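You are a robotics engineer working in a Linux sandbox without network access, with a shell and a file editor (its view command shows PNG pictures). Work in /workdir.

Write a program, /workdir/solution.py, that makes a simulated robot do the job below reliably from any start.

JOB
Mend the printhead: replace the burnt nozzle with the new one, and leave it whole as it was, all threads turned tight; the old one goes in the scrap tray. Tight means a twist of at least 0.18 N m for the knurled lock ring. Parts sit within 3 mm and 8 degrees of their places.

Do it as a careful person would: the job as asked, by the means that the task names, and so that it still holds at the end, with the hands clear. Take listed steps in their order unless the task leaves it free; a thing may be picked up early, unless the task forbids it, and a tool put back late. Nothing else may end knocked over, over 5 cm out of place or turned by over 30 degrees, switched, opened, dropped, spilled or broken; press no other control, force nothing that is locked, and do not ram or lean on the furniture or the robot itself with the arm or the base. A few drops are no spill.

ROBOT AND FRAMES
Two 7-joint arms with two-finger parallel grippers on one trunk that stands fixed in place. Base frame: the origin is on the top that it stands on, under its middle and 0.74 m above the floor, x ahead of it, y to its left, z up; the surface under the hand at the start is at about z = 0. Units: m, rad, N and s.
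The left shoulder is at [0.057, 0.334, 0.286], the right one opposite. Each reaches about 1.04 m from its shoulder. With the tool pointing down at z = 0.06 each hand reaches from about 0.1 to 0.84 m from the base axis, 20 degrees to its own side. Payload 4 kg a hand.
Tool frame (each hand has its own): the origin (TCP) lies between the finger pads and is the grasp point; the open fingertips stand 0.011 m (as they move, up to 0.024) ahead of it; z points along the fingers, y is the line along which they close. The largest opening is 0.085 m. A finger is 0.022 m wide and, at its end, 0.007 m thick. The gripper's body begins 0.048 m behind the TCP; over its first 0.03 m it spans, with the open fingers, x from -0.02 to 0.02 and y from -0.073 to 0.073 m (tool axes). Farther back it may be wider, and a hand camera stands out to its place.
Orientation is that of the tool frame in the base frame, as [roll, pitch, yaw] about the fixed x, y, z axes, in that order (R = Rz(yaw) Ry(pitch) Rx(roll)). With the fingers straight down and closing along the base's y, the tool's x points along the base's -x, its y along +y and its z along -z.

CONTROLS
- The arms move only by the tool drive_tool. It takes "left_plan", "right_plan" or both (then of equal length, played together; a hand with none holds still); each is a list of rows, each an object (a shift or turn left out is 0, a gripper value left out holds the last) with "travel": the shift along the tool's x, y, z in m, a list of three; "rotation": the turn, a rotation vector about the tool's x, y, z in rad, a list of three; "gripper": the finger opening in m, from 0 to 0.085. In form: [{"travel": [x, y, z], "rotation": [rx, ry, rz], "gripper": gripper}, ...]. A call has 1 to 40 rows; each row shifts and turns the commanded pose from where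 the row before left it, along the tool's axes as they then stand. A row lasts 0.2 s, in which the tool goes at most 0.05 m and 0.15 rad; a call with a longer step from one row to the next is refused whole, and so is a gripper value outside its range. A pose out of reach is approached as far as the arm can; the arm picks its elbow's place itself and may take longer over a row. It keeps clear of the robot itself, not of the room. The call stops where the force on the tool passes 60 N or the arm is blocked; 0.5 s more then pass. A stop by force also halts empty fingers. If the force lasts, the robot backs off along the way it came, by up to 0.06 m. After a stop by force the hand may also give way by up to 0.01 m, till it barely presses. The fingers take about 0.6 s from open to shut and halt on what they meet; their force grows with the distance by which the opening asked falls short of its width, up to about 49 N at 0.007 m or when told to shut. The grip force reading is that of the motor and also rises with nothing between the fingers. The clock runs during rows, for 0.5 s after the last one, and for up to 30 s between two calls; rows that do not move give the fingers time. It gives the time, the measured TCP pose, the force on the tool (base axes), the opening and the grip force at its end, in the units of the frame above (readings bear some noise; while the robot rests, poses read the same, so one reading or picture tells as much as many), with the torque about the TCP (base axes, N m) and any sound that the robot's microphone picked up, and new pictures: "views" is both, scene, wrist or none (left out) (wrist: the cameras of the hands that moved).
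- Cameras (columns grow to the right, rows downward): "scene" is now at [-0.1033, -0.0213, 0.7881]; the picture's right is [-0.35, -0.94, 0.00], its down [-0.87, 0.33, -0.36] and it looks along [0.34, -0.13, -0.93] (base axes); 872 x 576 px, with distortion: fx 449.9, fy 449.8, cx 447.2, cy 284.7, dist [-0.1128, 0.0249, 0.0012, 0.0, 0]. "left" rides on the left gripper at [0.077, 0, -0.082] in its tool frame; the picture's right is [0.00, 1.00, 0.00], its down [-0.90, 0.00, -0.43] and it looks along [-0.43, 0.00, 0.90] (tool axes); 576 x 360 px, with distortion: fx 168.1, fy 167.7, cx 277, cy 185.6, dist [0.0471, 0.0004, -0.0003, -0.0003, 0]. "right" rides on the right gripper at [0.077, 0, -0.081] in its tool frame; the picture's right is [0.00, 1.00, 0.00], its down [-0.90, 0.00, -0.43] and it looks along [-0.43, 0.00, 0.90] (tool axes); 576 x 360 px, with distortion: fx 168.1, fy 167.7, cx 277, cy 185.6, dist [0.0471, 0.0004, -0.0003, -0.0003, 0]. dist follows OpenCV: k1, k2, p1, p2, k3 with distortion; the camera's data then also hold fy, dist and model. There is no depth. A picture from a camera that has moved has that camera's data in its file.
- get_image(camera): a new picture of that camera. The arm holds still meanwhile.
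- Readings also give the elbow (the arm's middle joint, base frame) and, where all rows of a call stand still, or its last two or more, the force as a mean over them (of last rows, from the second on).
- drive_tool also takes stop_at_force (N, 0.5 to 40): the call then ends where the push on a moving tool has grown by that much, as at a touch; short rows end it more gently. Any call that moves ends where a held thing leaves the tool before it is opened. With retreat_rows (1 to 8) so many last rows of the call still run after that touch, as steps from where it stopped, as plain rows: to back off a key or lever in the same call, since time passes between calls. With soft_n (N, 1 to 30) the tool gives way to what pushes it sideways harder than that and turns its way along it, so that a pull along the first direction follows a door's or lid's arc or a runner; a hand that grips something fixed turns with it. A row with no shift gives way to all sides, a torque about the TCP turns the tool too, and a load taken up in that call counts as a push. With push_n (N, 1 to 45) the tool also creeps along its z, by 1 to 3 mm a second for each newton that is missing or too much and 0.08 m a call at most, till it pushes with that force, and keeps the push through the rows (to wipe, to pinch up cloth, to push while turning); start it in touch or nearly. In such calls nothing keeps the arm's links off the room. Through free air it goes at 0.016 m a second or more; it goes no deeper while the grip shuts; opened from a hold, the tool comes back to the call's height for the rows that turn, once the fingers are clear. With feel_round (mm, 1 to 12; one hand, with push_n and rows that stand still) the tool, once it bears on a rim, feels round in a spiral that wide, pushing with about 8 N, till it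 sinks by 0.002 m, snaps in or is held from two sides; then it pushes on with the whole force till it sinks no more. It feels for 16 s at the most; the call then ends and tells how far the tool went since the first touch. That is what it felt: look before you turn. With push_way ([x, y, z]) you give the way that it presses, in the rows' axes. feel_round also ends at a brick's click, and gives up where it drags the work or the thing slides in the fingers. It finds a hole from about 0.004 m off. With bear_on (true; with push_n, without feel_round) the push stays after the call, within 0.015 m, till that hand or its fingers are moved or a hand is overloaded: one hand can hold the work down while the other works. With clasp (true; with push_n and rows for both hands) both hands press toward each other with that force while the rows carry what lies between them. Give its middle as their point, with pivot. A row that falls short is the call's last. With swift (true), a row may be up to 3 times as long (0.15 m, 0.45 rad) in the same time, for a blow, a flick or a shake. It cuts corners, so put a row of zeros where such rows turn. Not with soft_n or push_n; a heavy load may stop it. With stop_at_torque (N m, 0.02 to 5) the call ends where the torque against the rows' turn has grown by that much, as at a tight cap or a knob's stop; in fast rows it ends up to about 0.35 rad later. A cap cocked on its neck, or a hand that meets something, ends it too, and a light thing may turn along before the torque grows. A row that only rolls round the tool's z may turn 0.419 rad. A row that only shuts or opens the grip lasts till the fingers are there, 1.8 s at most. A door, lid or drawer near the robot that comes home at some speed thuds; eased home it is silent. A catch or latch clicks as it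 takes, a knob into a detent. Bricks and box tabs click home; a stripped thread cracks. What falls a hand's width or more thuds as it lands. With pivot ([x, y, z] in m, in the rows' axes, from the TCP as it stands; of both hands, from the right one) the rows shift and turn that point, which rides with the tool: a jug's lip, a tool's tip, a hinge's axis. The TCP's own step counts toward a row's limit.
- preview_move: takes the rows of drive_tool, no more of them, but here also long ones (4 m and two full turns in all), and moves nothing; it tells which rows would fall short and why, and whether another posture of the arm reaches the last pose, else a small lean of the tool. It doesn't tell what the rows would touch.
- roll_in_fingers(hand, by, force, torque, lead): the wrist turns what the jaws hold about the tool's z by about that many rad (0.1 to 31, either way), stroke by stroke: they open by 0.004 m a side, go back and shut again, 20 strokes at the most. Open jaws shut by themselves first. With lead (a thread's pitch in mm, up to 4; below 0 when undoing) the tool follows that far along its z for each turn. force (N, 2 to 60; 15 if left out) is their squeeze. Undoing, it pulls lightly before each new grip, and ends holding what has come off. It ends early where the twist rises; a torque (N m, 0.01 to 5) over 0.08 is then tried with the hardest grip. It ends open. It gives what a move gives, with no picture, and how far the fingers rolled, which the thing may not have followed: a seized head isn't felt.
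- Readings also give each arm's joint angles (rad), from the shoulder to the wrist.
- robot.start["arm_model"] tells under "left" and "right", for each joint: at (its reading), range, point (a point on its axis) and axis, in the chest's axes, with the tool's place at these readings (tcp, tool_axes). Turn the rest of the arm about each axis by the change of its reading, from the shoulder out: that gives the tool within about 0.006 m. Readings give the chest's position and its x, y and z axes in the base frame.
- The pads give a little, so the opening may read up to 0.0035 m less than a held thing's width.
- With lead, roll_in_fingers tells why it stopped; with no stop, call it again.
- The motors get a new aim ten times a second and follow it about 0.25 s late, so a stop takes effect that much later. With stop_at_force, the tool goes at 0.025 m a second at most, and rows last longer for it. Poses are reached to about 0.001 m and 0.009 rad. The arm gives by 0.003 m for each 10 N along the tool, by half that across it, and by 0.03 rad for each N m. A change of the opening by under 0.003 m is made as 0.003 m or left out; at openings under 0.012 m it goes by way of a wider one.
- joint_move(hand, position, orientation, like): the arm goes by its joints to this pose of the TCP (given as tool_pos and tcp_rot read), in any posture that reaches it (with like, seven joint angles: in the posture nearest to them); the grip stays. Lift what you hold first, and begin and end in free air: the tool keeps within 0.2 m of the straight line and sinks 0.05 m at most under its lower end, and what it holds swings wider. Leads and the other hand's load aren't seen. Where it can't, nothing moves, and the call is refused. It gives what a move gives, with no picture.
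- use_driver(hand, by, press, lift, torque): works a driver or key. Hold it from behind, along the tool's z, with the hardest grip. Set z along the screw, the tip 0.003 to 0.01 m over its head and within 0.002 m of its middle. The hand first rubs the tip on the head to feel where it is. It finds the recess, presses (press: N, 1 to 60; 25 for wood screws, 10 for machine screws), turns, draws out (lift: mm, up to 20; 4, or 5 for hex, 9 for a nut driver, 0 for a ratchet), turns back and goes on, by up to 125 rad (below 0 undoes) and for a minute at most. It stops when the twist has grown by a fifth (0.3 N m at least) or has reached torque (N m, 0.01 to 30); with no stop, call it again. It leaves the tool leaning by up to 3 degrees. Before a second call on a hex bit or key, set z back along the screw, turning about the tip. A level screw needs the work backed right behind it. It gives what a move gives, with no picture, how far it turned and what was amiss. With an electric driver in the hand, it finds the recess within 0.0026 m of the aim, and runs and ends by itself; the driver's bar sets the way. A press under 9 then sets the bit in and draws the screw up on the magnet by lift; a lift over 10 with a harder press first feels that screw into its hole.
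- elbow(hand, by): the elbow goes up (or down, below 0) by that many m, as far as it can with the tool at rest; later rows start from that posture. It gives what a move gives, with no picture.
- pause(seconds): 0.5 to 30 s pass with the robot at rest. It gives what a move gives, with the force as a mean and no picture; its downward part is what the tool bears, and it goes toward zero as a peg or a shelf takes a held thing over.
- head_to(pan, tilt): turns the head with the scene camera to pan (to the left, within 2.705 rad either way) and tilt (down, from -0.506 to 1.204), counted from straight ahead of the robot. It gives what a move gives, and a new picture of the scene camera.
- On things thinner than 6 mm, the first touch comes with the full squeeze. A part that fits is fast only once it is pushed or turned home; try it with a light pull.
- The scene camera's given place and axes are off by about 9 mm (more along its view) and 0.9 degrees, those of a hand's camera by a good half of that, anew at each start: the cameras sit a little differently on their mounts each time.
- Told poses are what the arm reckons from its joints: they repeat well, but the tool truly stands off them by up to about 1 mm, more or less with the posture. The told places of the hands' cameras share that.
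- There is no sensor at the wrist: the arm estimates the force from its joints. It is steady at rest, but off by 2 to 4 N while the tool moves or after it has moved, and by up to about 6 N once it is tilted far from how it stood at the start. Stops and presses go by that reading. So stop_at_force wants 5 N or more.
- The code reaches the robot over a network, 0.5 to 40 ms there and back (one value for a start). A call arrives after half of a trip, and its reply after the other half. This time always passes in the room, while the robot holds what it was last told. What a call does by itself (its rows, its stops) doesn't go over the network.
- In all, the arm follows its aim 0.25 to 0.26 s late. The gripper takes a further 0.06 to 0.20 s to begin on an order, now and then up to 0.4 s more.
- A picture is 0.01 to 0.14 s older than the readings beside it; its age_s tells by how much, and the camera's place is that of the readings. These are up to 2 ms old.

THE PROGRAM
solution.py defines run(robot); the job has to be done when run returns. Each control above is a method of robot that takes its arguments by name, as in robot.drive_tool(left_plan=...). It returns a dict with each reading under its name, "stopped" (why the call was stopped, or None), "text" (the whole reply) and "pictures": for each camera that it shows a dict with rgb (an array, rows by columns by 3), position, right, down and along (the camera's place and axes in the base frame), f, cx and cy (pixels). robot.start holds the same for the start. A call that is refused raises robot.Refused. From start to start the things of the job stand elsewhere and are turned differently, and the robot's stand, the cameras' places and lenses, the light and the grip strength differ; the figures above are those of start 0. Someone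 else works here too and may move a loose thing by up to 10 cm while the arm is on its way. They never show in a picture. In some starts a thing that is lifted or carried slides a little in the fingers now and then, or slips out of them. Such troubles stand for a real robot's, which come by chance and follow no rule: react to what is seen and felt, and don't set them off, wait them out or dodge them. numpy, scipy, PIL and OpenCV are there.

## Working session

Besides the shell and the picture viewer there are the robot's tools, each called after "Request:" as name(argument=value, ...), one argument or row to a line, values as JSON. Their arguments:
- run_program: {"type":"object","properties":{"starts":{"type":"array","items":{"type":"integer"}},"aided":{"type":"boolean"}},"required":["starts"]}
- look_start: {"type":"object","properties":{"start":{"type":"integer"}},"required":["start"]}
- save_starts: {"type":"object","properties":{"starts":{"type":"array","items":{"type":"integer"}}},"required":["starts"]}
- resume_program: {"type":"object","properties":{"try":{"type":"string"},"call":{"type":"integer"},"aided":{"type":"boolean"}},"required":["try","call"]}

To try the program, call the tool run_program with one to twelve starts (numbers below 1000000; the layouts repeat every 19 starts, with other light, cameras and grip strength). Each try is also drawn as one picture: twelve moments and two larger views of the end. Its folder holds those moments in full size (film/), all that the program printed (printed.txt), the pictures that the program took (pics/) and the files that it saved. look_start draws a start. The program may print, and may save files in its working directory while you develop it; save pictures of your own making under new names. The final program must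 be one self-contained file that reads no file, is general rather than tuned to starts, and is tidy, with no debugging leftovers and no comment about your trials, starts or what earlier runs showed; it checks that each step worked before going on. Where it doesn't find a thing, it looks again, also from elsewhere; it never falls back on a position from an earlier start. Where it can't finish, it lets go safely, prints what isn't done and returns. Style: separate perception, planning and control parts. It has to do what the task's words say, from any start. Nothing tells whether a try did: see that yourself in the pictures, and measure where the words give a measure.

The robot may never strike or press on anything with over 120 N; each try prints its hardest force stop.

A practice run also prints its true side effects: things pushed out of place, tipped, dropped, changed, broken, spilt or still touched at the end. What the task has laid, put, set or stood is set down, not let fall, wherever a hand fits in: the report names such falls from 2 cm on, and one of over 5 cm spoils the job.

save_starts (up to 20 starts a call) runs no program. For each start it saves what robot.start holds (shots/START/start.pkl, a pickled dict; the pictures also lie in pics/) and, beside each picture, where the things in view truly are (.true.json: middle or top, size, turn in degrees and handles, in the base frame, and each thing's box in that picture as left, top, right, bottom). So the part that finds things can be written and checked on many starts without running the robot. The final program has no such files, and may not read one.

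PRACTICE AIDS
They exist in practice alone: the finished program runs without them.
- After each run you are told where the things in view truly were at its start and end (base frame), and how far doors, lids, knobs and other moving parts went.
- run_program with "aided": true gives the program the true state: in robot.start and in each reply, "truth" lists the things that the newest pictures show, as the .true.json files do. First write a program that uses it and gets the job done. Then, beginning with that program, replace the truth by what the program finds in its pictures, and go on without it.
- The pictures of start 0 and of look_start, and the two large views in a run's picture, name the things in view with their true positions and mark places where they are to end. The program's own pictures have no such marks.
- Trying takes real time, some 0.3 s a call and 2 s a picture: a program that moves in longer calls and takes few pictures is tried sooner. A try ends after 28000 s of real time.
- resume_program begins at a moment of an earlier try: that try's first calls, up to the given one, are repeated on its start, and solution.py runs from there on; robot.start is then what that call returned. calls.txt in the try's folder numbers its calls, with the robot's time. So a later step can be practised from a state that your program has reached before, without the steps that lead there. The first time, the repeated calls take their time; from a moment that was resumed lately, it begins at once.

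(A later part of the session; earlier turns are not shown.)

View /workdir/pics/a.png

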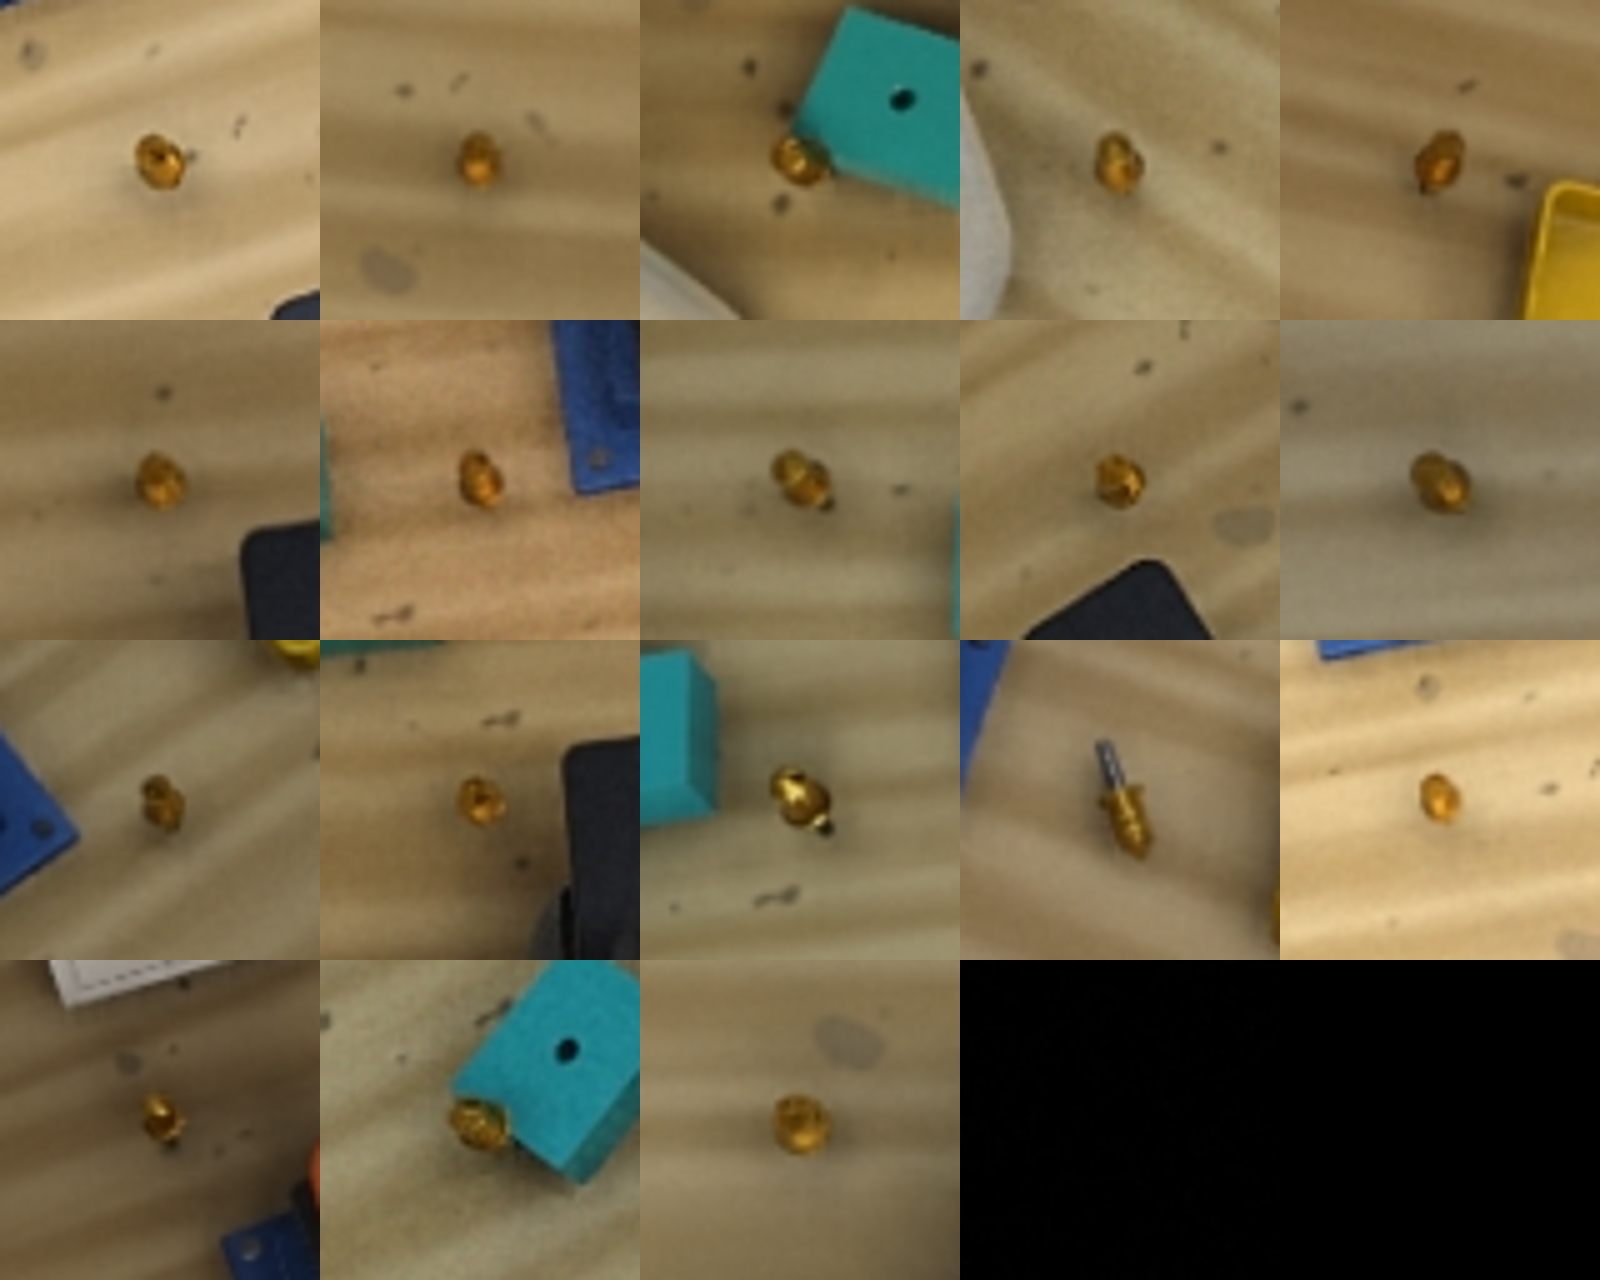

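View /workdir/pics/b.png

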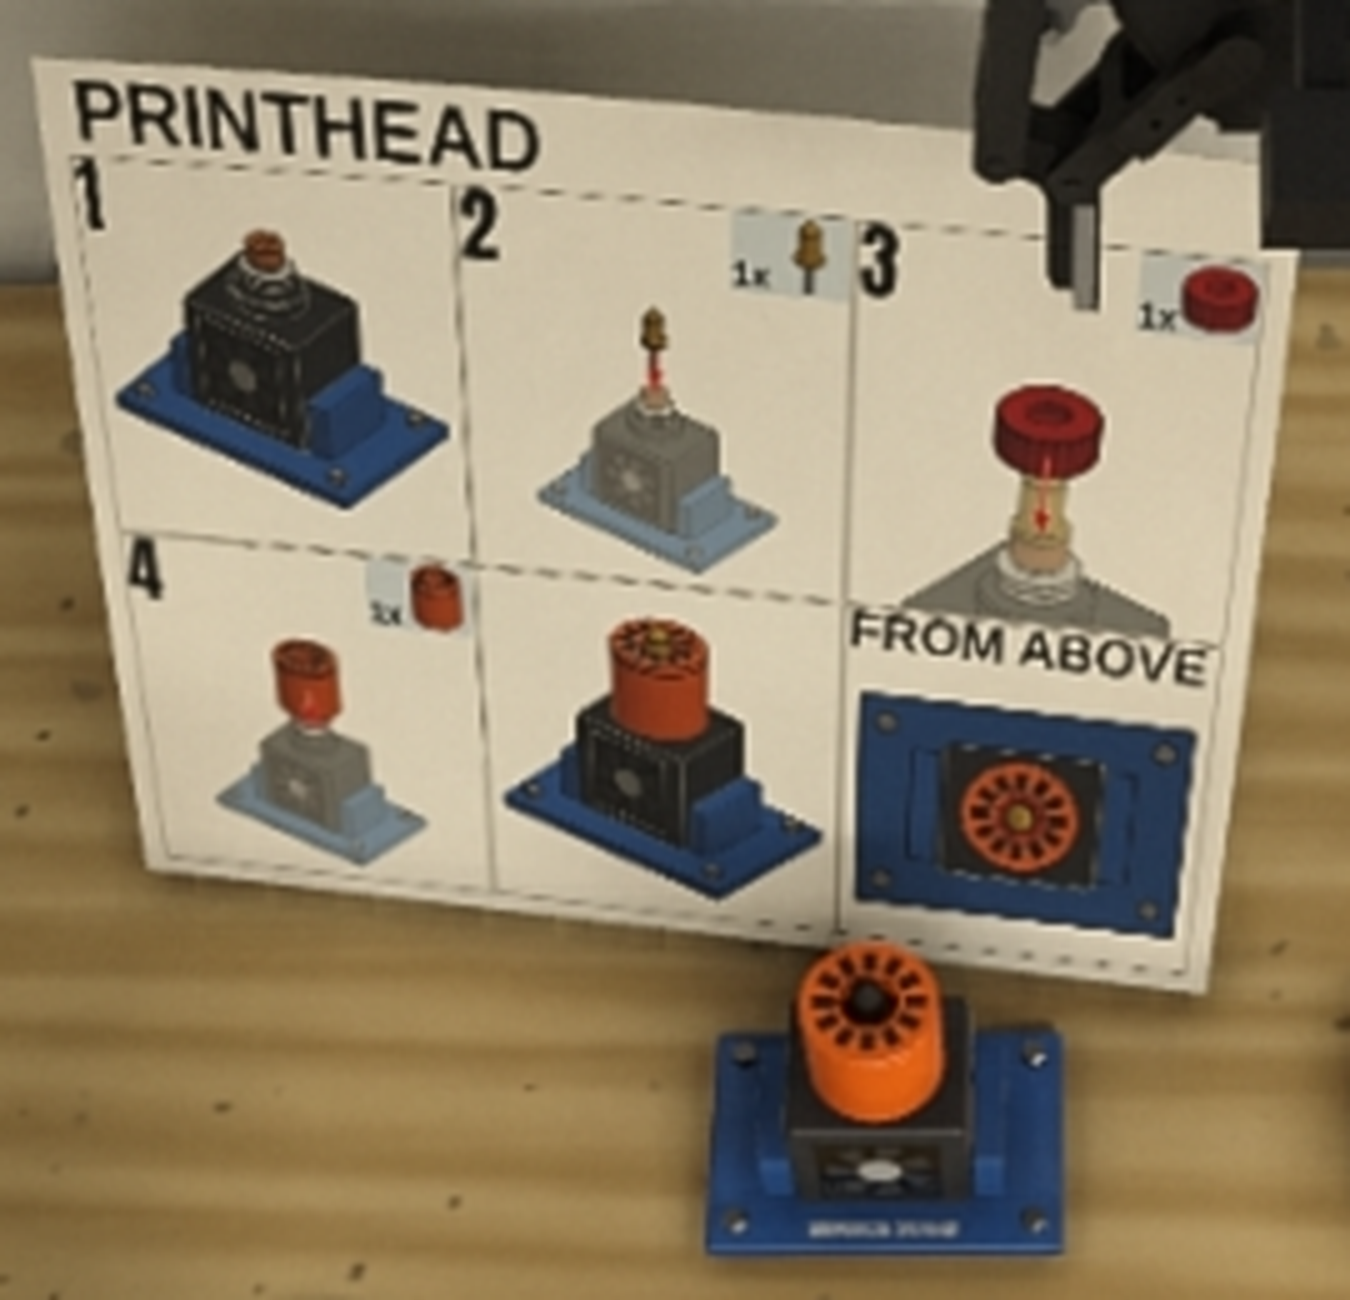

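```bash
cd /workdir; mkdir -p dev; cat > dev/base.py <<'E'
import math, pickle, time
import numpy as np, cv2
from scipy.spatial.transform import Rotation as Rot

def Rrpy(rpy): return Rot.from_euler('xyz', rpy).as_matrix()
def down(yaw=0.0, tilt=0.0):
    """tool down; yaw about base z; tilt about tool y"""
    return Rot.from_euler('z', yaw).as_matrix() @ np.diag([-1.0, 1.0, -1.0]) @ Rot.from_euler('y', tilt).as_matrix()

class Bot:
    def __init__(s, robot):
        s.r = robot; s.last = robot.start; s.n = 0; s.log=[]
    def pose(s, h):
        return np.array(s.last[h+'_tool_pos']), Rrpy(s.last[h+'_tcp_rot'])
    def call(s, name, **kw):
        r = getattr(s.r, name)(**kw)
        if 'left_tool_pos' in r: s.last = r
        return r
    def show(s, h, tag=''):
        r = s.last
        extra=[l for l in r['text'].split('\n') if not l.startswith(('left_','right_','chest','head','time'))]
        print(tag, 't',r['time'], r[h+'_tool_pos'], r[h+'_tcp_rot'], 'F',r[h+'_contact_force'], 'T',r[h+'_ft_torque'], 'w',r[h+'_grip_width'], 'g',r[h+'_grasp_force'], r['stopped'], extra)
    def rows(s, h, p, R, step=0.03, turn=0.14, grip=None):
        p0, R0 = s.pose(h)
        if R is None: R = R0
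        rv = Rot.from_matrix(R0.T @ R).as_rotvec()
        n = max(1, int(math.ceil(max(np.linalg.norm(p-p0)/step, np.linalg.norm(rv)/turn))))
        out=[]; Rc=R0
        for i in range(n):
            row={'travel': (Rc.T@(p-p0)/n).tolist(), 'rotation': (rv/n).tolist()}
            if grip is not None: row['gripper']=grip
            out.append(row); Rc = Rc@Rot.from_rotvec(rv/n).as_matrix()
        return out
    def go(s, h, p, R=None, step=0.03, turn=0.14, grip=None, **kw):
        rows = s.rows(h, np.array(p,float), R, step, turn, grip)
        while rows:
            r = s.call('drive_tool', **{h+'_plan': rows[:40]}, **kw); rows=rows[40:]
            if r['stopped']: break
        return r
    def grip(s, h, w, **kw):
        return s.call('drive_tool', **{h+'_plan': [{'gripper': w}]}, **kw)
    def pic(s, cam, tag):
        r = s.call('get_image', camera=cam)
        d = dict(r['pictures'][cam]); d['reading']={k:v for k,v in s.last.items() if k not in('pictures',)}
        d['truth']=r.get('truth'); d['cam']=cam
        pickle.dump(d, open(f'{tag}.pkl','wb'))
        return d
def thing(truth, name):
    for t in truth:
        if t['name']==name and 'centre' in t: return t
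E
cat > dev/e1.py <<'E'
def run(robot):
    b=Bot(robot)
    print(type(robot.start['truth']), robot.start['truth'] if not isinstance(robot.start['truth'],list) else robot.start['truth'][0])
    T=robot.start['truth']
    P=np.array(thing(T,'fan duct')['centre']); N=np.array(thing(T,'new nozzle')['centre'])
    h='left'
    b.go('right',[0.3,-0.35,0.3],down(0)); b.show('right')
    b.go(h,[P[0],P[1],0.20],down(0)); b.show(h); b.pic(h,'a0')
    b.go(h,[P[0],P[1],0.145],down(0)); b.show(h); b.pic(h,'a1')
    b.go(h,[P[0],P[1],0.145],down(-1.57)); b.show(h); b.pic(h,'a2')
    b.go(h,[P[0],P[1],0.145],down(0)); b.show(h);
    b.go(h,[P[0],P[1],0.09],down(0),step=0.015); b.show(h); b.pic(h,'a3')
    b.grip(h,0.04); b.show(h); b.pic(h,'a4')
    for i in range(6):
        p,R=b.pose(h)
        b.call('drive_tool',left_plan=[{'travel':[0,0,-0.002]}]); b.show(h,'pull')
    b.go(h,[P[0],P[1],0.17],down(0),step=0.01); b.show(h); b.pic(h,'a5')
    b.go(h,[P[0],P[1]+0.11,0.17],down(0)); b.show(h); b.pic(h,'a6')
    b.go(h,[P[0]-0.02,P[1]+0.11,0.04],down(0)); b.show(h);
    b.go(h,[P[0]-0.02,P[1]+0.11,0.015],down(0),stop_at_force=6); b.show(h);
    b.grip(h,0.07); b.show(h); b.pic(h,'a7')
    b.go(h,[P[0]-0.02,P[1]+0.11,0.17],down(0)); b.show(h);
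    b.go(h,[P[0],P[1],0.145],down(0)); b.show(h); b.pic(h,'a8')
    b.go(h,[P[0],P[1],0.10],down(0)); b.show(h); b.pic(h,'a9')
    b.pic('scene','s1')
E
cat dev/base.py dev/e1.py > solution.py
```

```text
(no output)
```

Request:
run_program(
  starts=[0],
  aided=true,
)

```text
start 0: the program ran to its end; ended at 32 s after 32 calls; force stops 0; side effects: none; picture: runs/002_start0/film.png
truly, at the start (base frame, m): new nozzle middle [0.158, 0.051, 0.023], turned -156.0 degrees; fan duct middle [0.29, 0.065, 0.087], turned -90.0 degrees; burnt nozzle middle [0.29, 0.065, 0.097], turned -90.0 degrees; scrap tray top [0.29, -0.175, 0.004], turned -90.0 degrees; nozzle holder middle [0.27, 0.255, 0.014], turned -90.0 degrees; scrap tray middle [0.29, -0.175, 0.013], turned -90.0 degrees; printhead leaflet middle [0.622, -0.008, 0.133], turned -90.0 degrees
truly, at the end (base frame, m): new nozzle middle [0.158, 0.051, 0.023], turned -156.0 degrees; knurled lock ring middle [0.29, 0.065, 0.094], turned -90.0 degrees; fan duct middle [0.271, 0.175, 0.021], turned -90.0 degrees; burnt nozzle middle [0.29, 0.065, 0.097], turned -90.0 degrees; scrap tray top [0.29, -0.175, 0.004], turned -90.0 degrees; nozzle holder middle [0.27, 0.256, 0.014], turned -90.0 degrees; scrap tray middle [0.29, -0.175, 0.013], turned -90.0 degrees; printhead leaflet middle [0.622, -0.008, 0.133], turned -90.0 degrees
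5, 3.136] F [1.9, -5.8, -13.5] T [-0.08, -0.14, 0.07] w 0.0461 g 28.4 None ["left joints allow a turn about the tool's z of: [1.92, -6.283]"]
pull t 18.5 [0.2897, 0.0649, 0.0894] [-3.141, -0.005, 3.136] F [2.6, -6.8, -18.6] T [-0.09, -0.15, 0.09] w 0.0461 g 28.3 None ["left joints allow a turn about the tool's z of: [1.92, -6.283]"]
pull t 19.2 [0.2899, 0.0664, 0.0994] [3.138, -0.007, 3.138] F [0.7, -0.3, -0.6] T [0.11, 0.08, -0.07] w 0.0461 g 29.4 None ["left joints allow a turn about the tool's z of: [1.92, -6.283]", 'heard: pop']
pull t 20.0 [0.29, 0.0664, 0.1015] [3.138, -0.005, 3.139] F [0.6, -0.8, -0.9] T [0.15, 0.13, -0.08] w 0.0461 g 28.9 None ["left joints allow a turn about the tool's z of: [1.92, -6.283]"]
 t 21.9 [0.2895, 0.0651, 0.1705] [-3.14, 0.0, 3.138] F [0.5, -1.0, -1.2] T [0.24, -0.01, -0.19] w 0.0461 g 29.1 None ["left joints allow a turn about the tool's z of: [2.094, -6.283]"]
 t 23.3 [0.2898, 0.1753, 0.1697] [-3.14, 0.0, 3.14] F [0.6, -1.9, 0.3] T [0.21, 0.04, -0.06] w 0.0461 g 29.0 None ["left joints allow a turn about the tool's z of: [2.094, -5.585]"]
 t 24.9 [0.2705, 0.1743, 0.0392] [3.141, 0.004, -3.136] F [0.3, 0.4, 1.7] T [-0.07, 0.02, 0.04] w 0.0461 g 29.6 None ["left joints allow a turn about the tool's z of: [1.92, -6.283]"]
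 t 26.4 [0.2701, 0.1752, 0.0249] [3.14, 0.002, 3.14] F [1.2, -0.3, 2.7] T [0.22, 0.15, 0.03] w 0.0461 g 29.1 stopped in row 1 (left hand): the force on the tool changed by as much as was asked; the commanded pose now lies on the row's line, as far along as the tool got ["left joints allow a turn about the tool's z of: [1.92, -6.283]", "stopped in row 1 (left hand): the force on the tool changed by as much as was asked; the commanded pose now lies on the row's line, as far along as the tool got"]
 t 27.5 [0.2701, 0.1752, 0.0248] [3.14, 0.002, 3.14] F [1.1, -0.4, 2.6] T [0.21, 0.17, -0.02] w 0.07 g 0.1 None ["left joints allow a turn about the tool's z of: [1.92, -6.283]"]
 t 29.1 [0.2696, 0.1748, 0.1703] [3.141, 0.005, 3.14] F [0.3, 0.0, 0.7] T [0.0, -0.11, -0.2] w 0.07 g 0.1 None ["left joints allow a turn about the tool's z of: [2.269, -5.585]"]
 t 30.6 [0.2904, 0.0649, 0.1442] [3.138, -0.009, -3.134] F [-0.2, 0.2, 0.4] T [0.0, -0.04, 0.02] w 0.07 g 0.1 None ["left joints allow a turn about the tool's z of: [2.094, -6.283]"]
 t 31.6 [0.2903, 0.0649, 0.1004] [3.142, 0.002, 3.141] F [0.7, 0.0, 1.9] T [-0.04, 0.1, -0.06] w 0.07 g 0.1 None ["left joints allow a turn about the tool's z of: [1.92, -6.283]"]
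```

```bash
cd /workdir; ls runs/002_start0 runs/002_start0/*/ | head -80; head -c 3000 runs/002_start0/printed.txt; cat runs/002_start0/calls.txt | head -10
```

```text
runs/002_start0:
a0.pkl
a1.pkl
a2.pkl
a3.pkl
a4.pkl
a5.pkl
a6.pkl
a7.pkl
a8.pkl
a9.pkl
calls.txt
film
film.png
pics
printed.txt
s1.pkl
solution.py

runs/002_start0/film/:
00_0s.png
01_6s.png
02_6s.png
03_12s.png
04_18s.png
05_18s.png
06_23s.png
07_23s.png
08_29s.png
09_32s.png
10_32s.png
11_32s.png

runs/002_start0/pics/:
000_left.json
000_left.png
000_right.json
000_right.png
000_scene.json
000_scene.png
004_left.json
004_left.png
006_left.json
006_left.png
008_left.json
008_left.png
012_left.json
012_left.png
014_left.json
014_left.png
023_left.json
023_left.png
026_left.json
026_left.png
030_left.json
030_left.png
034_left.json
034_left.png
036_left.json
036_left.png
037_scene.json
037_scene.png
<class 'list'> {'name': 'new nozzle', 'centre': [0.158, 0.051, 0.023], 'size': [0.017, 0.017, 0.045], 'yaw': -156.0, 'tilt': 0, 'foot_top_z': [0.0, 0.045]}
 t 2.8 [0.3005, -0.3504, 0.3] [3.14, 0.002, -3.14] F [0.4, 1.1, -0.6] T [-0.29, 0.09, 0.12] w 0.0851 g 0.1 None ["right joints allow a turn about the tool's z of: [6.283, 0.0]"]
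 t 5.5 [0.2898, 0.0652, 0.2003] [3.138, 0.0, 3.141] F [1.1, 0.3, 1.5] T [0.05, 0.3, -0.06] w 0.0851 g 0.0 None ["left joints allow a turn about the tool's z of: [2.094, -5.411]"]
 t 6.5 [0.2905, 0.0641, 0.1453] [3.14, 0.0, 3.141] F [-0.3, -1.5, 2.1] T [0.14, -0.08, -0.05] w 0.0851 g 0.0 None ["left joints allow a turn about the tool's z of: [2.094, -6.283]"]
 t 9.5 [0.29, 0.0654, 0.1455] [-3.14, 0.009, 1.571] F [0.5, -0.6, 1.4] T [0.14, -0.01, -0.11] w 0.0851 g 0.1 None ["left joints allow a turn about the tool's z of: [0.524, -6.283]"]
 t 12.5 [0.2898, 0.0646, 0.1454] [3.14, 0.004, -3.135] F [1.2, -0.3, 1.0] T [-0.04, 0.19, -0.14] w 0.0851 g 0.0 None ["left joints allow a turn about the tool's z of: [2.094, -6.283]"]
 t 13.8 [0.2894, 0.0659, 0.0892] [3.138, 0.001, 3.138] F [1.2, -1.6, 2.1] T [0.23, 0.02, 0.07] w 0.0851 g 0.1 None ["left joints allow a turn about the tool's z of: [1.92, -6.283]"]
 t 15.5 [0.2896, 0.0649, 0.0894] [3.141, -0.002, 3.138] F [-0.2, -2.4, 2.5] T [-0.05, -0.08, 0.08] w 0.0461 g 28.9 None ["left joints allow a turn about the tool's z of: [1.92, -6.283]"]
pull t 16.3 [0.2896, 0.0649, 0.0894] [-3.14, -0.004, 3.138] F [0.4, -3.4, -2.9] T [-0.09, -0.1, 0.08] w 0.0461 g 28.6 None ["left joints allow a turn about the tool's z of: [1.92, -6.283]"]
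pull t 17.0 [0.2896, 0.0649, 0.0894] [-3.14, -0.004, 3.138] F [1.4, -4.5, -8.2] T [-0.09, -0.09, 0.07] w 0.0461 g 28.8 None ["left joints allow a turn about the tool's z of: [1.92, -6.283]"]
pull t 17.8 [0.2896, 0.0649, 0.0894] [-3.141, -0.005, 3.136] F [1.9, -5.8, -13.5] T [-0.08, -0.14, 0.07] w 0.0461 g 28.4 None ["left joints allow a turn about the tool's z of: [1.92, -6.283]"]
pull t 18.5 [0.2897, 0.0649, 0.0894] [-3.141, -0.005, 3.136] F [2.6, -6.8, -18.6] T [-0.09, -0.15, 0.09] w 0.0461 g 28.3 None ["left joints allow a turn about the tool's z of: [1.92, -6.283]"]
pull t 19.2 [0.2899, 0.0664, 0.0994] [3.138, -0.007, 3.138] F [0.7, -0.3, -0.6] T [0.11, 0.08, -0.07] w 0.0461 g 29.4 None ["left joints allow a turn about the tool's z of: [1.92, -6.283]", 'heard: pop']
pull t 20.0 [0.29, 0.0664, 0.1015] [3.138, -0.005, 3.139] F [0.6, -0.8, -0.9] T [0.15, 0.13, -0.08] w 0.0461 g 28.9 None ["left joints allow a turn about the tool's z of: [1.92, -6.283]"]
 t 21.9 [0.2895, 0.0651, 0.1705] [-3.14, 0.0, 3.138] F [0.5, -1.0, -1.2] T [0.24, -0.01, -0.19] w 0.0461 g 29.1 None ["left joints allow a turn about the tool's z of: [2.094, -6.283]"]
 t 23.3 [0.2898, 0.1753, 0.1697] [-3.14, 0.0, 3.14] F [0.6, -1.9, 0.3] T [0.21, 0.04, -0.06] w 0.0461 g 29.0 None ["left joints allow a turn about the tool's z of: [2.094, -5.585]"]
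 t 24.9 [0.2705, 0.1743, 0.0392] [3.141, 0.1 2.8 s drive_tool
2 5.5 s drive_tool
3 5.5 s get_image
4 6.5 s drive_tool
5 6.5 s get_image
6 9.5 s drive_tool
7 9.5 s get_image
8 12.5 s drive_tool
9 13.8 s drive_tool
10 13.9 s get_image
```

View /workdir/runs/002_start0/film.png

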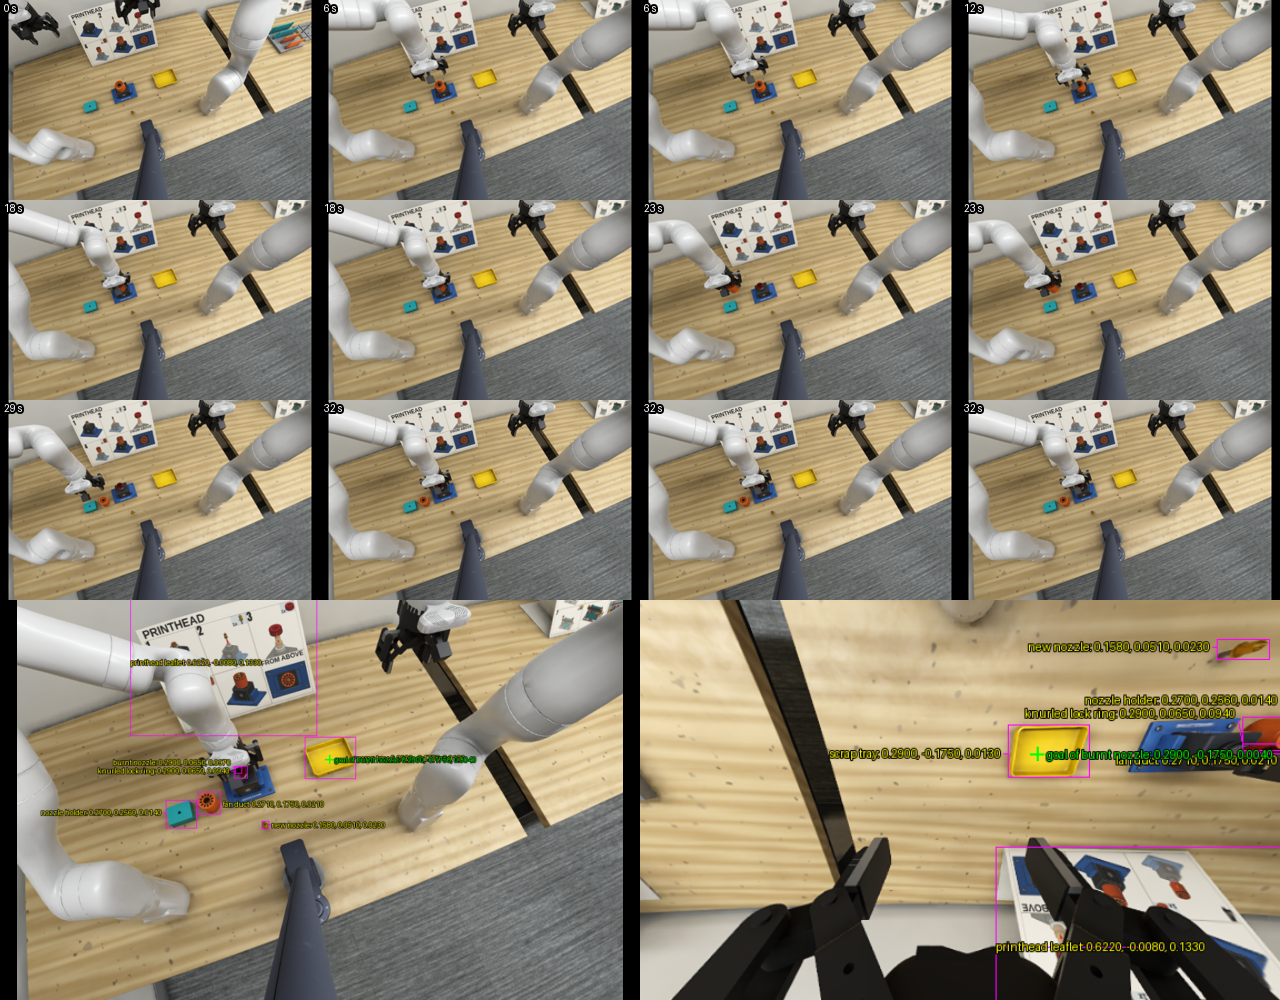

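```bash
cd /workdir; cat > mont.py <<'E'
import sys,pickle,numpy as np,cv2
from PIL import Image
# usage: mont.py out cols scale crop(x0,y0,x1,y1|-) files...
out,cols,sc,crop=sys.argv[1],int(sys.argv[2]),float(sys.argv[3]),sys.argv[4]
ims=[]
for f in sys.argv[5:]:
    a=pickle.load(open(f,'rb'))['rgb'] if f.endswith('.pkl') else np.array(Image.open(f).convert('RGB'))
    if crop!='-':
        x0,y0,x1,y1=map(int,crop.split(',')); a=a[y0:y1,x0:x1]
    a=cv2.resize(a,None,fx=sc,fy=sc,interpolation=cv2.INTER_CUBIC if sc>=1 else cv2.INTER_AREA)
    cv2.putText(a,f.split('/')[-1][:-4],(4,14),cv2.FONT_HERSHEY_SIMPLEX,0.5,(255,0,255),1)
    ims.append(a)
h=max(i.shape[0] for i in ims); w=max(i.shape[1] for i in ims)
rows=(len(ims)+cols-1)//cols
M=np.zeros((rows*h,cols*w,3),np.uint8)
for k,i in enumerate(ims): M[(k//cols)*h:(k//cols)*h+i.shape[0],(k%cols)*w:(k%cols)*w+i.shape[1]]=i
Image.fromarray(M).save('/workdir/pics/'+out+'.png')
E
cd runs/002_start0; python3 ../../mont.py a 3 2 140,90,420,330 a0.pkl a1.pkl a2.pkl a3.pkl a4.pkl a5.pkl a7.pkl a8.pkl a9.pkl
```

```text
(no output)
```

View /workdir/pics/a.png

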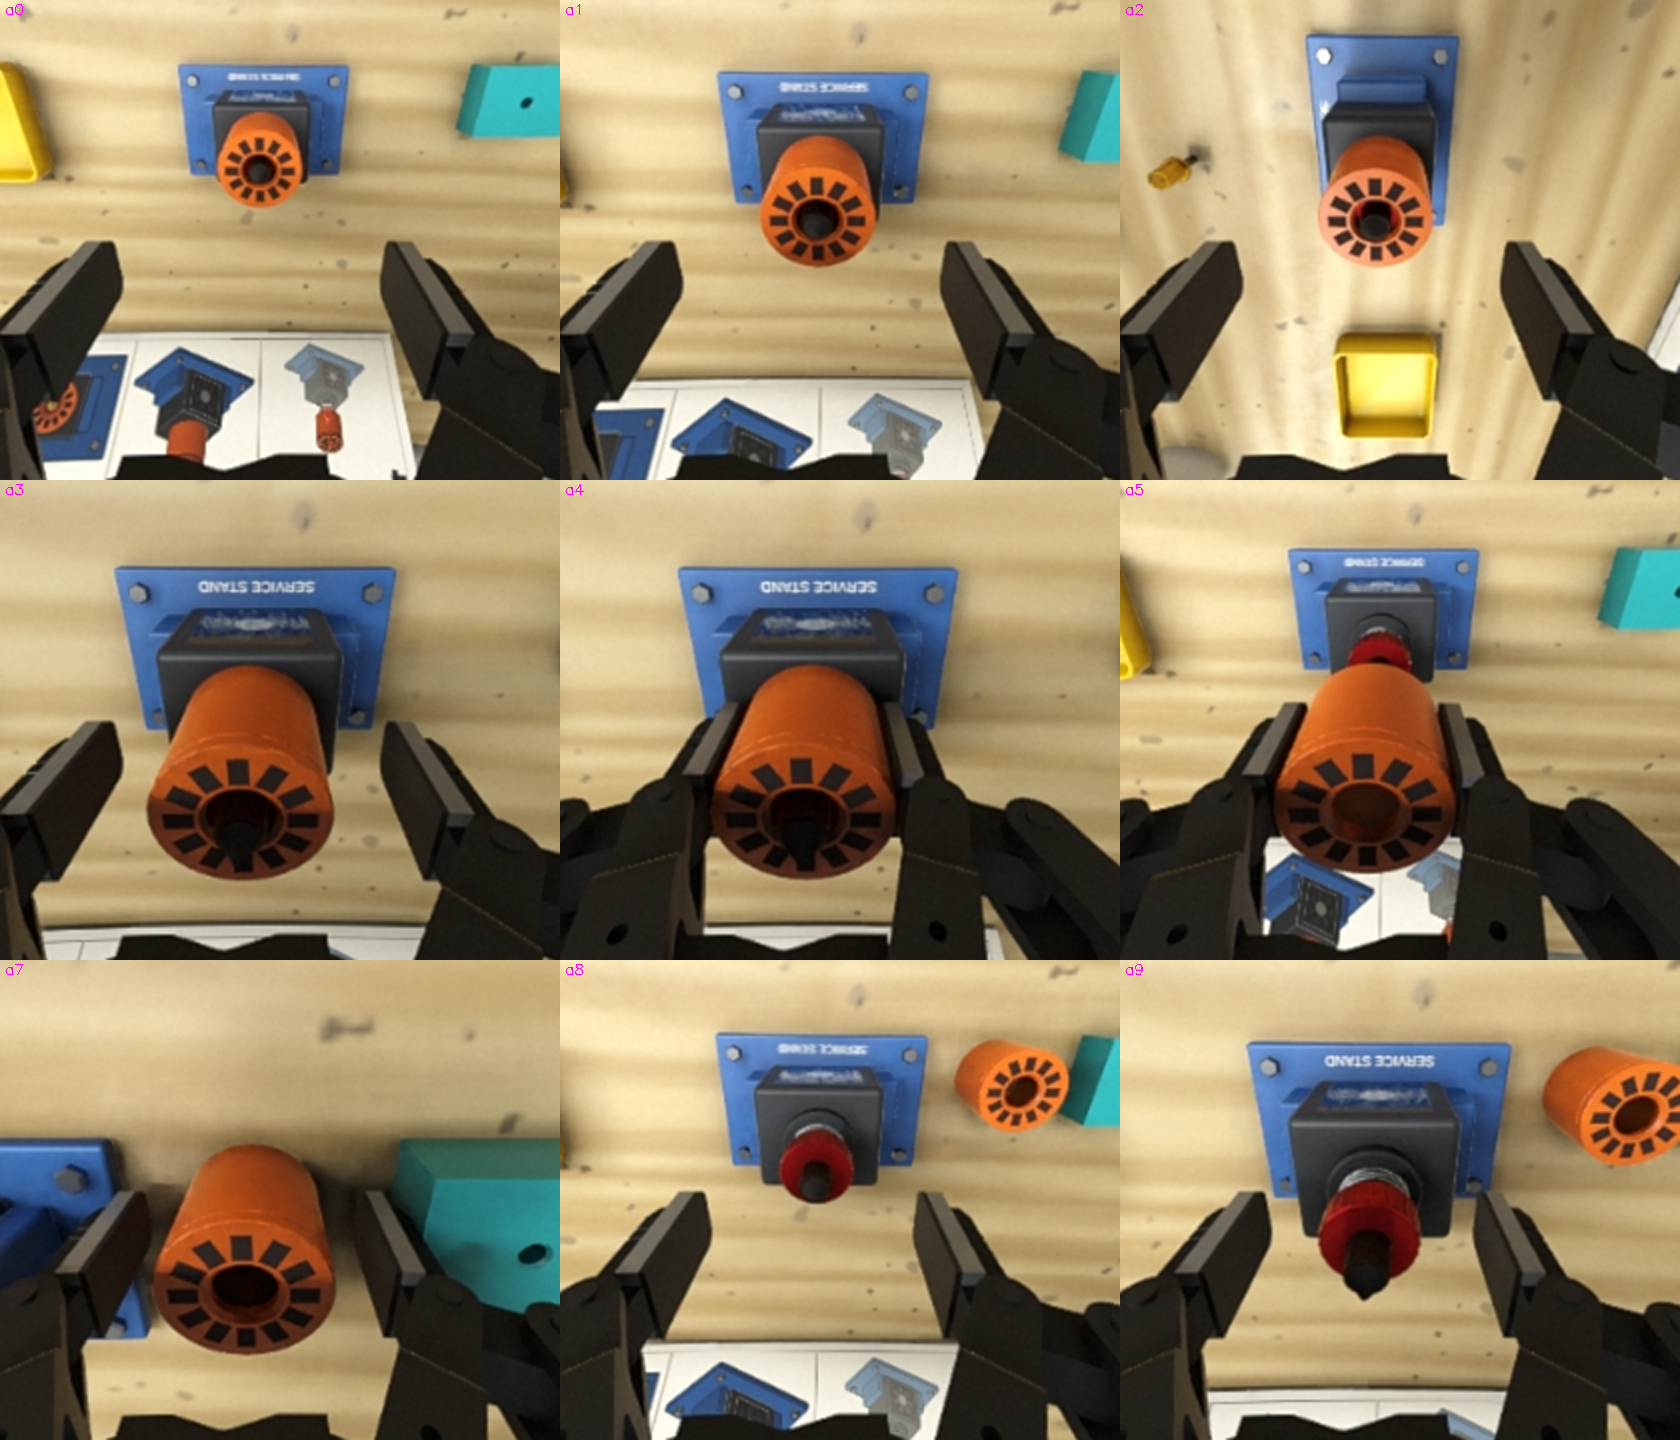

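```bash
cd /workdir; cat > dev/e2.py <<'E'
def run(robot):
    b=Bot(robot); h='left'
    P=np.array([0.29,0.065])
    def tr(tag):
        d=b.pic(h,tag)
        print(tag,[(t['name'],t['centre'],t['yaw'],t['tilt']) for t in d['truth'] if 'centre' in t and t['name'] in('knurled lock ring','burnt nozzle','new nozzle')])
    b.grip(h,0.04)
    b.go(h,[P[0],P[1],0.105],down(0)); b.show(h); tr('b0')
    b.grip(h,0.027); b.show(h); tr('b1')
    r=b.call('roll_in_fingers',hand=h,by=-3.0,force=30,lead=-1.5); b.show(h,'roll'); tr('b2')
    for i in range(4):
        r=b.call('roll_in_fingers',hand=h,by=-6.28,force=30,lead=-1.5); b.show(h,'roll'); tr(f'b{3+i}')
        if r[h+'_grip_width']<0.032: break
    p,R=b.pose(h)
    b.go(h,p+[0,0,0.05],down(0),step=0.01); b.show(h); tr('b8')
    b.go(h,[0.18,0.17,0.15],down(0)); b.show(h)
    b.go(h,[0.18,0.17,0.035],down(0)); b.show(h)
    b.go(h,[0.18,0.17,0.005],down(0),stop_at_force=6); b.show(h); tr('b9')
    b.grip(h,0.045); b.show(h); tr('c0')
    b.go(h,[0.18,0.17,0.15],down(0)); b.show(h)
    b.go(h,[P[0],P[1],0.15],down(0)); b.show(h)
    b.go(h,[P[0],P[1],0.112],down(0)); b.show(h); tr('c1')
    b.grip(h,0.008); b.show(h); tr('c2')
    for i in range(6):
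        b.call('drive_tool',left_plan=[{'travel':[0,0,-0.002]}]); b.show(h,'pull')
    b.go(h,[P[0],P[1],0.15],down(0),step=0.01); b.show(h); tr('c3')
    b.go(h,[P[0],P[1]-0.03,0.15],down(0),step=0.01); b.show(h); tr('c4')
E
sed -i "s/extra=\[l for l in r\['text'\].split('\\\\n') if not l.startswith(('left_','right_','chest','head','time'))\]/extra=[l for l in r['text'].split('\\\\n') if not l.startswith(('left_','right_','chest','head','time','left joints','right joints','stopped'))]/" dev/base.py; grep extra= dev/base.py
cat dev/base.py dev/e2.py > solution.py; tail -3 runs/002_start0/calls.txt
```

```text
        extra=[l for l in r['text'].split('\n') if not l.startswith(('left_','right_','chest','head','time','left joints','right joints','stopped'))]
30 31.6 s drive_tool
31 31.7 s get_image
32 31.7 s get_image
```

Request:
resume_program(
  try="002_start0",
  call=30,
  aided=true,
)

```text
start 0: the program ran to its end; ended at 157 s after 37 calls; force stops 2, the hardest at 77 N; side effects: none; picture: runs/003_start0/film.png
truly, at the start (base frame, m): new nozzle middle [0.158, 0.051, 0.023], turned -156.0 degrees; fan duct middle [0.29, 0.065, 0.087], turned -90.0 degrees; burnt nozzle middle [0.29, 0.065, 0.097], turned -90.0 degrees; scrap tray top [0.29, -0.175, 0.004], turned -90.0 degrees; nozzle holder middle [0.27, 0.255, 0.014], turned -90.0 degrees; scrap tray middle [0.29, -0.175, 0.013], turned -90.0 degrees; printhead leaflet middle [0.622, -0.008, 0.133], turned -90.0 degrees
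truly, at the end (base frame, m): new nozzle middle [0.158, 0.051, 0.023], turned -156.0 degrees; knurled lock ring middle [0.173, 0.154, 0.007], turned -82.0 degrees; fan duct middle [0.271, 0.175, 0.021], turned -90.0 degrees; burnt nozzle middle [0.29, 0.065, 0.097], turned -90.0 degrees; scrap tray top [0.29, -0.175, 0.004], turned -90.0 degrees; nozzle holder middle [0.27, 0.256, 0.014], turned -90.0 degrees; scrap tray middle [0.29, -0.175, 0.013], turned -90.0 degrees; printhead leaflet middle [0.622, -0.008, 0.133], turned -90.0 degrees
]
 t 146.0 [0.1801, 0.1697, 0.1494] [-3.142, 0.0, -3.142] F [1.2, -1.0, 0.3] T [0.08, 0.05, -0.07] w 0.0455 g 0.1 None []
 t 147.8 [0.29, 0.0656, 0.1497] [3.136, -0.003, -3.141] F [-0.7, 0.3, 0.3] T [-0.04, -0.05, 0.05] w 0.0455 g 0.2 None []
 t 148.7 [0.2902, 0.0655, 0.1127] [3.141, 0.005, 3.141] F [0.0, 0.0, 2.0] T [0.08, -0.1, 0.05] w 0.0455 g 0.1 None []
c1 [('new nozzle', [0.158, 0.051, 0.023], -156.0, 0), ('knurled lock ring', [0.173, 0.154, 0.007], -82.0, 0), ('burnt nozzle', [0.29, 0.065, 0.097], -90.0, 0)]
 t 149.9 [0.2901, 0.0652, 0.1127] [-3.14, 0.005, 3.141] F [-0.2, -2.1, 3.0] T [0.39, 0.05, 0.34] w 0.0173 g 47.6 None []
c2 [('new nozzle', [0.158, 0.051, 0.023], -156.0, 0), ('knurled lock ring', [0.173, 0.154, 0.007], -82.0, 0), ('burnt nozzle', [0.29, 0.065, 0.097], -90.0, 0)]
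pull t 150.7 [0.2901, 0.0651, 0.1127] [3.141, 0.005, 3.141] F [0.3, -1.5, -2.0] T [0.19, -0.01, 0.37] w 0.0173 g 47.8 None []
pull t 151.4 [0.29, 0.0651, 0.1128] [3.141, 0.005, 3.141] F [1.7, -1.0, -11.3] T [-0.18, -0.09, -0.16] w 0.0173 g 47.7 None []
pull t 152.2 [0.29, 0.0651, 0.1128] [3.141, 0.005, 3.141] F [2.0, -2.2, -14.2] T [0.15, -0.01, 0.34] w 0.0173 g 48.5 None []
pull t 152.9 [0.29, 0.0651, 0.1128] [3.141, 0.005, 3.141] F [3.3, -3.2, -20.3] T [0.26, 0.01, 0.29] w 0.0173 g 48.2 None []
pull t 153.6 [0.29, 0.0651, 0.1128] [3.139, 0.005, 3.141] F [4.3, -2.8, -26.8] T [-0.35, -0.22, -0.08] w 0.0173 g 48.1 None []
pull t 154.4 [0.29, 0.0651, 0.1128] [3.14, 0.007, 3.141] F [5.5, -4.9, -30.7] T [0.18, -0.02, 0.27] w 0.0173 g 48.2 None []
 t 155.4 [0.2895, 0.0652, 0.114] [3.14, 0.007, 3.141] F [-1.1, 1.0, 2.0] T [-0.27, 0.1, -0.26] w 0.0173 g 47.9 stopped in row 3 (left hand): the force on the tool passed its limit at 77 N (the readings are from after the stop); the commanded pose is now the measured one ['stops so far: 1, the hardest at 77 N']
c3 [('new nozzle', [0.158, 0.051, 0.023], -156.0, 0), ('knurled lock ring', [0.173, 0.154, 0.007], -82.0, 0), ('burnt nozzle', [0.29, 0.065, 0.097], -90.0, 0)]
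 t 156.9 [0.2896, 0.0639, 0.1146] [3.089, 0.005, -3.124] F [0.2, -1.9, 1.9] T [0.6, 0.18, 0.21] w 0.0173 g 48.0 stopped in row 5 (left hand): the force on the tool passed its limit at 76 N (the readings are from after the stop); the commanded pose is now the measured one ['stops so far: 2, the hardest at 77 N']
c4 [('new nozzle', [0.158, 0.051, 0.023], -156.0, 0), ('knurled lock ring', [0.173, 0.154, 0.007], -82.0, 0), ('burnt nozzle', [0.29, 0.065, 0.097], -90.0, 0)]
```

```bash
cd /workdir/runs/003_start0; head -24 printed.txt | cut -c1-520; python3 ../../mont.py a 4 2 180,120,380,310 b0.pkl b1.pkl b2.pkl b3.pkl b4.pkl b5.pkl b6.pkl b8.pkl b9.pkl c0.pkl c1.pkl c2.pkl
```

```text
 t 33.5 [0.2908, 0.0649, 0.1057] [3.138, 0.001, 3.14] F [1.0, -1.2, 0.3] T [0.16, 0.08, -0.13] w 0.04 g 0.0 None []
b0 [('new nozzle', [0.158, 0.051, 0.023], -156.0, 0), ('knurled lock ring', [0.29, 0.065, 0.094], -90.0, 0), ('burnt nozzle', [0.29, 0.065, 0.097], -90.0, 0)]
 t 34.5 [0.2907, 0.0652, 0.1055] [3.136, 0.001, 3.14] F [0.9, -0.9, 0.2] T [0.22, 0.04, -0.13] w 0.0301 g 18.2 None []
b1 [('new nozzle', [0.158, 0.051, 0.023], -156.0, 0), ('knurled lock ring', [0.29, 0.065, 0.094], -90.0, 0), ('burnt nozzle', [0.29, 0.065, 0.097], -90.0, 0)]
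roll t 54.0 [0.2894, 0.0651, 0.106] [3.138, -0.001, -0.154] F [0.4, -0.7, 0.2] T [0.18, 0.06, -0.15] w 0.0445 g 0.1 None ['fingers rolled: -3.002', 'strokes: 3']
b2 [('new nozzle', [0.158, 0.051, 0.023], -156.0, 0), ('knurled lock ring', [0.29, 0.065, 0.095], 82.0, 0), ('burnt nozzle', [0.29, 0.065, 0.097], -90.0, 0)]
roll t 82.5 [0.29, 0.0651, 0.107] [3.138, 0.004, 2.986] F [1.3, -1.9, 0.1] T [0.22, 0.13, -0.14] w 0.0445 g 0.1 None ['fingers rolled: -6.283', 'strokes: 3']
b3 [('new nozzle', [0.158, 0.051, 0.023], -156.0, 0), ('knurled lock ring', [0.29, 0.065, 0.096], 82.0, 0), ('burnt nozzle', [0.29, 0.065, 0.097], -90.0, 0)]
roll t 119.9 [0.2905, 0.0652, 0.1077] [-3.14, -0.005, 2.979] F [-0.3, 0.1, 0.2] T [-0.16, -0.03, -0.07] w 0.0445 g 0.2 None ['fingers rolled: -6.283', 'strokes: 3']
b4 [('new nozzle', [0.158, 0.051, 0.023], -156.0, 0), ('knurled lock ring', [0.29, 0.065, 0.097], 82.0, 0), ('burnt nozzle', [0.29, 0.065, 0.097], -90.0, 0)]
roll t 139.2 [0.2893, 0.0648, 0.1137] [-3.138, -0.005, -3.133] F [1.8, 0.0, 0.1] T [0.04, 0.22, -0.1] w 0.0301 g 48.7 it has come off its thread and is still held ['fingers rolled: -3.316', 'strokes: 2']
b5 [('new nozzle', [0.158, 0.051, 0.023], -156.0, 0), ('knurled lock ring', [0.29, 0.065, 0.103], -88.0, 0), ('burnt nozzle', [0.29, 0.065, 0.097], -90.0, 0)]
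 t 141.0 [0.2897, 0.0654, 0.1633] [-3.138, -0.002, 3.142] F [0.2, -1.1, -0.6] T [0.12, 0.04, -0.3] w 0.0301 g 48.5 None []
b8 [('new nozzle', [0.158, 0.051, 0.023], -156.0, 0), ('knurled lock ring', [0.29, 0.065, 0.152], -89.0, 0), ('burnt nozzle', [0.29, 0.065, 0.097], -90.0, 0)]
 t 142.8 [0.1794, 0.1695, 0.1502] [3.14, 0.0, -3.142] F [0.7, -1.7, 0.9] T [0.37, 0.02, -0.05] w 0.0301 g 48.6 None []
 t 143.5 [0.1799, 0.1694, 0.1291] [-3.142, -0.001, -3.142] F [-0.1, -0.7, 1.2] T [0.18, 0.0, -0.12] w 0.0301 g 48.2 None ['left hand out of reach, approached as far as the arm can: row 1 (row 1: joint 4 at its end (1 is at the shoulder); short by 0.007 m and 0.0 rad)']
 t 144.3 [0.1801, 0.1692, 0.1293] [3.14, -0.001, -3.142] F [-0.3, -0.7, 1.0] T [0.18, -0.03, -0.1] w 0.0301 g 47.9 None ['left hand out of reach, approached as far as the arm can: row 1 (row 1: joint 4 at its end (1 is at the shoulder); short by 0.025 m and 0.0 rad)']
b9 [('new nozzle', [0.158, 0.051, 0.023], -156.0, 0), ('knurled lock ring', [0.18, 0.169, 0.118], -89.0, 0), ('burnt nozzle', [0.29, 0.065, 0.097], -90.0, 0)]
 t 145.2 [0.18, 0.1692, 0.1293] [3.14, -0.001, -3.142] F [-0.2, -0.9, 1.3] T [0.18, -0.01, -0.11] w 0.0455 g 0.1 None ['heard: thud']
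c0 [('new nozzle', [0.158, 0.051, 0.023], -156.0, 0), ('knurled lock ring', [0.173, 0.154, 0.007], -82.0, 0), ('burnt nozzle', [0.29, 0.065, 0.097], -90.0, 0)]
 t 146.0 [0.1801, 0.1697, 0.1494] [-3.142, 0.0, -3.142] F [1.2, -1.0, 0.3] T [0.08, 0.05, -0.07] w 0.0455 g 0.1 None []
 t 147.8 [0.29, 0.0656, 0.1497] [3.136, -0.003, -3.141] F [-0.7, 0.3, 0.3] T [-0.04, -0.05, 0.05] w 0.0455 g 0.2 None []
 t 148.7 [0.2902, 0.0655, 0.1127] [3.141, 0.005, 3.141] F [0.0, 0.0, 2.0] T [0.08, -0.1, 0.05] w 0.0455 g 0.1 None []
c1 [('new nozzle', [0.158, 0.051, 0.023], -156.0, 0), ('knurled lock ring', [0.173, 0.154, 0.007], -82.0, 0), ('burnt nozzle', [0.29, 0.065, 0.097], -90.0, 0)]Traceback (most recent call last):
  File "/workdir/runs/003_start0/../../mont.py", line 7, in <module>
    a=pickle.load(open(f,'rb'))['rgb'] if f.endswith('.pkl') else np.array(Image.open(f).convert('RGB'))
                  ~~~~^^^^^^^^
FileNotFoundError: [Errno 2] No such file or directory: 'b6.pkl'
```

```bash
cd /workdir/runs/003_start0; python3 ../../mont.py a 3 3 195,150,345,300 b0.pkl b1.pkl b8.pkl c0.pkl c1.pkl c2.pkl
```

```text
(no output)
```

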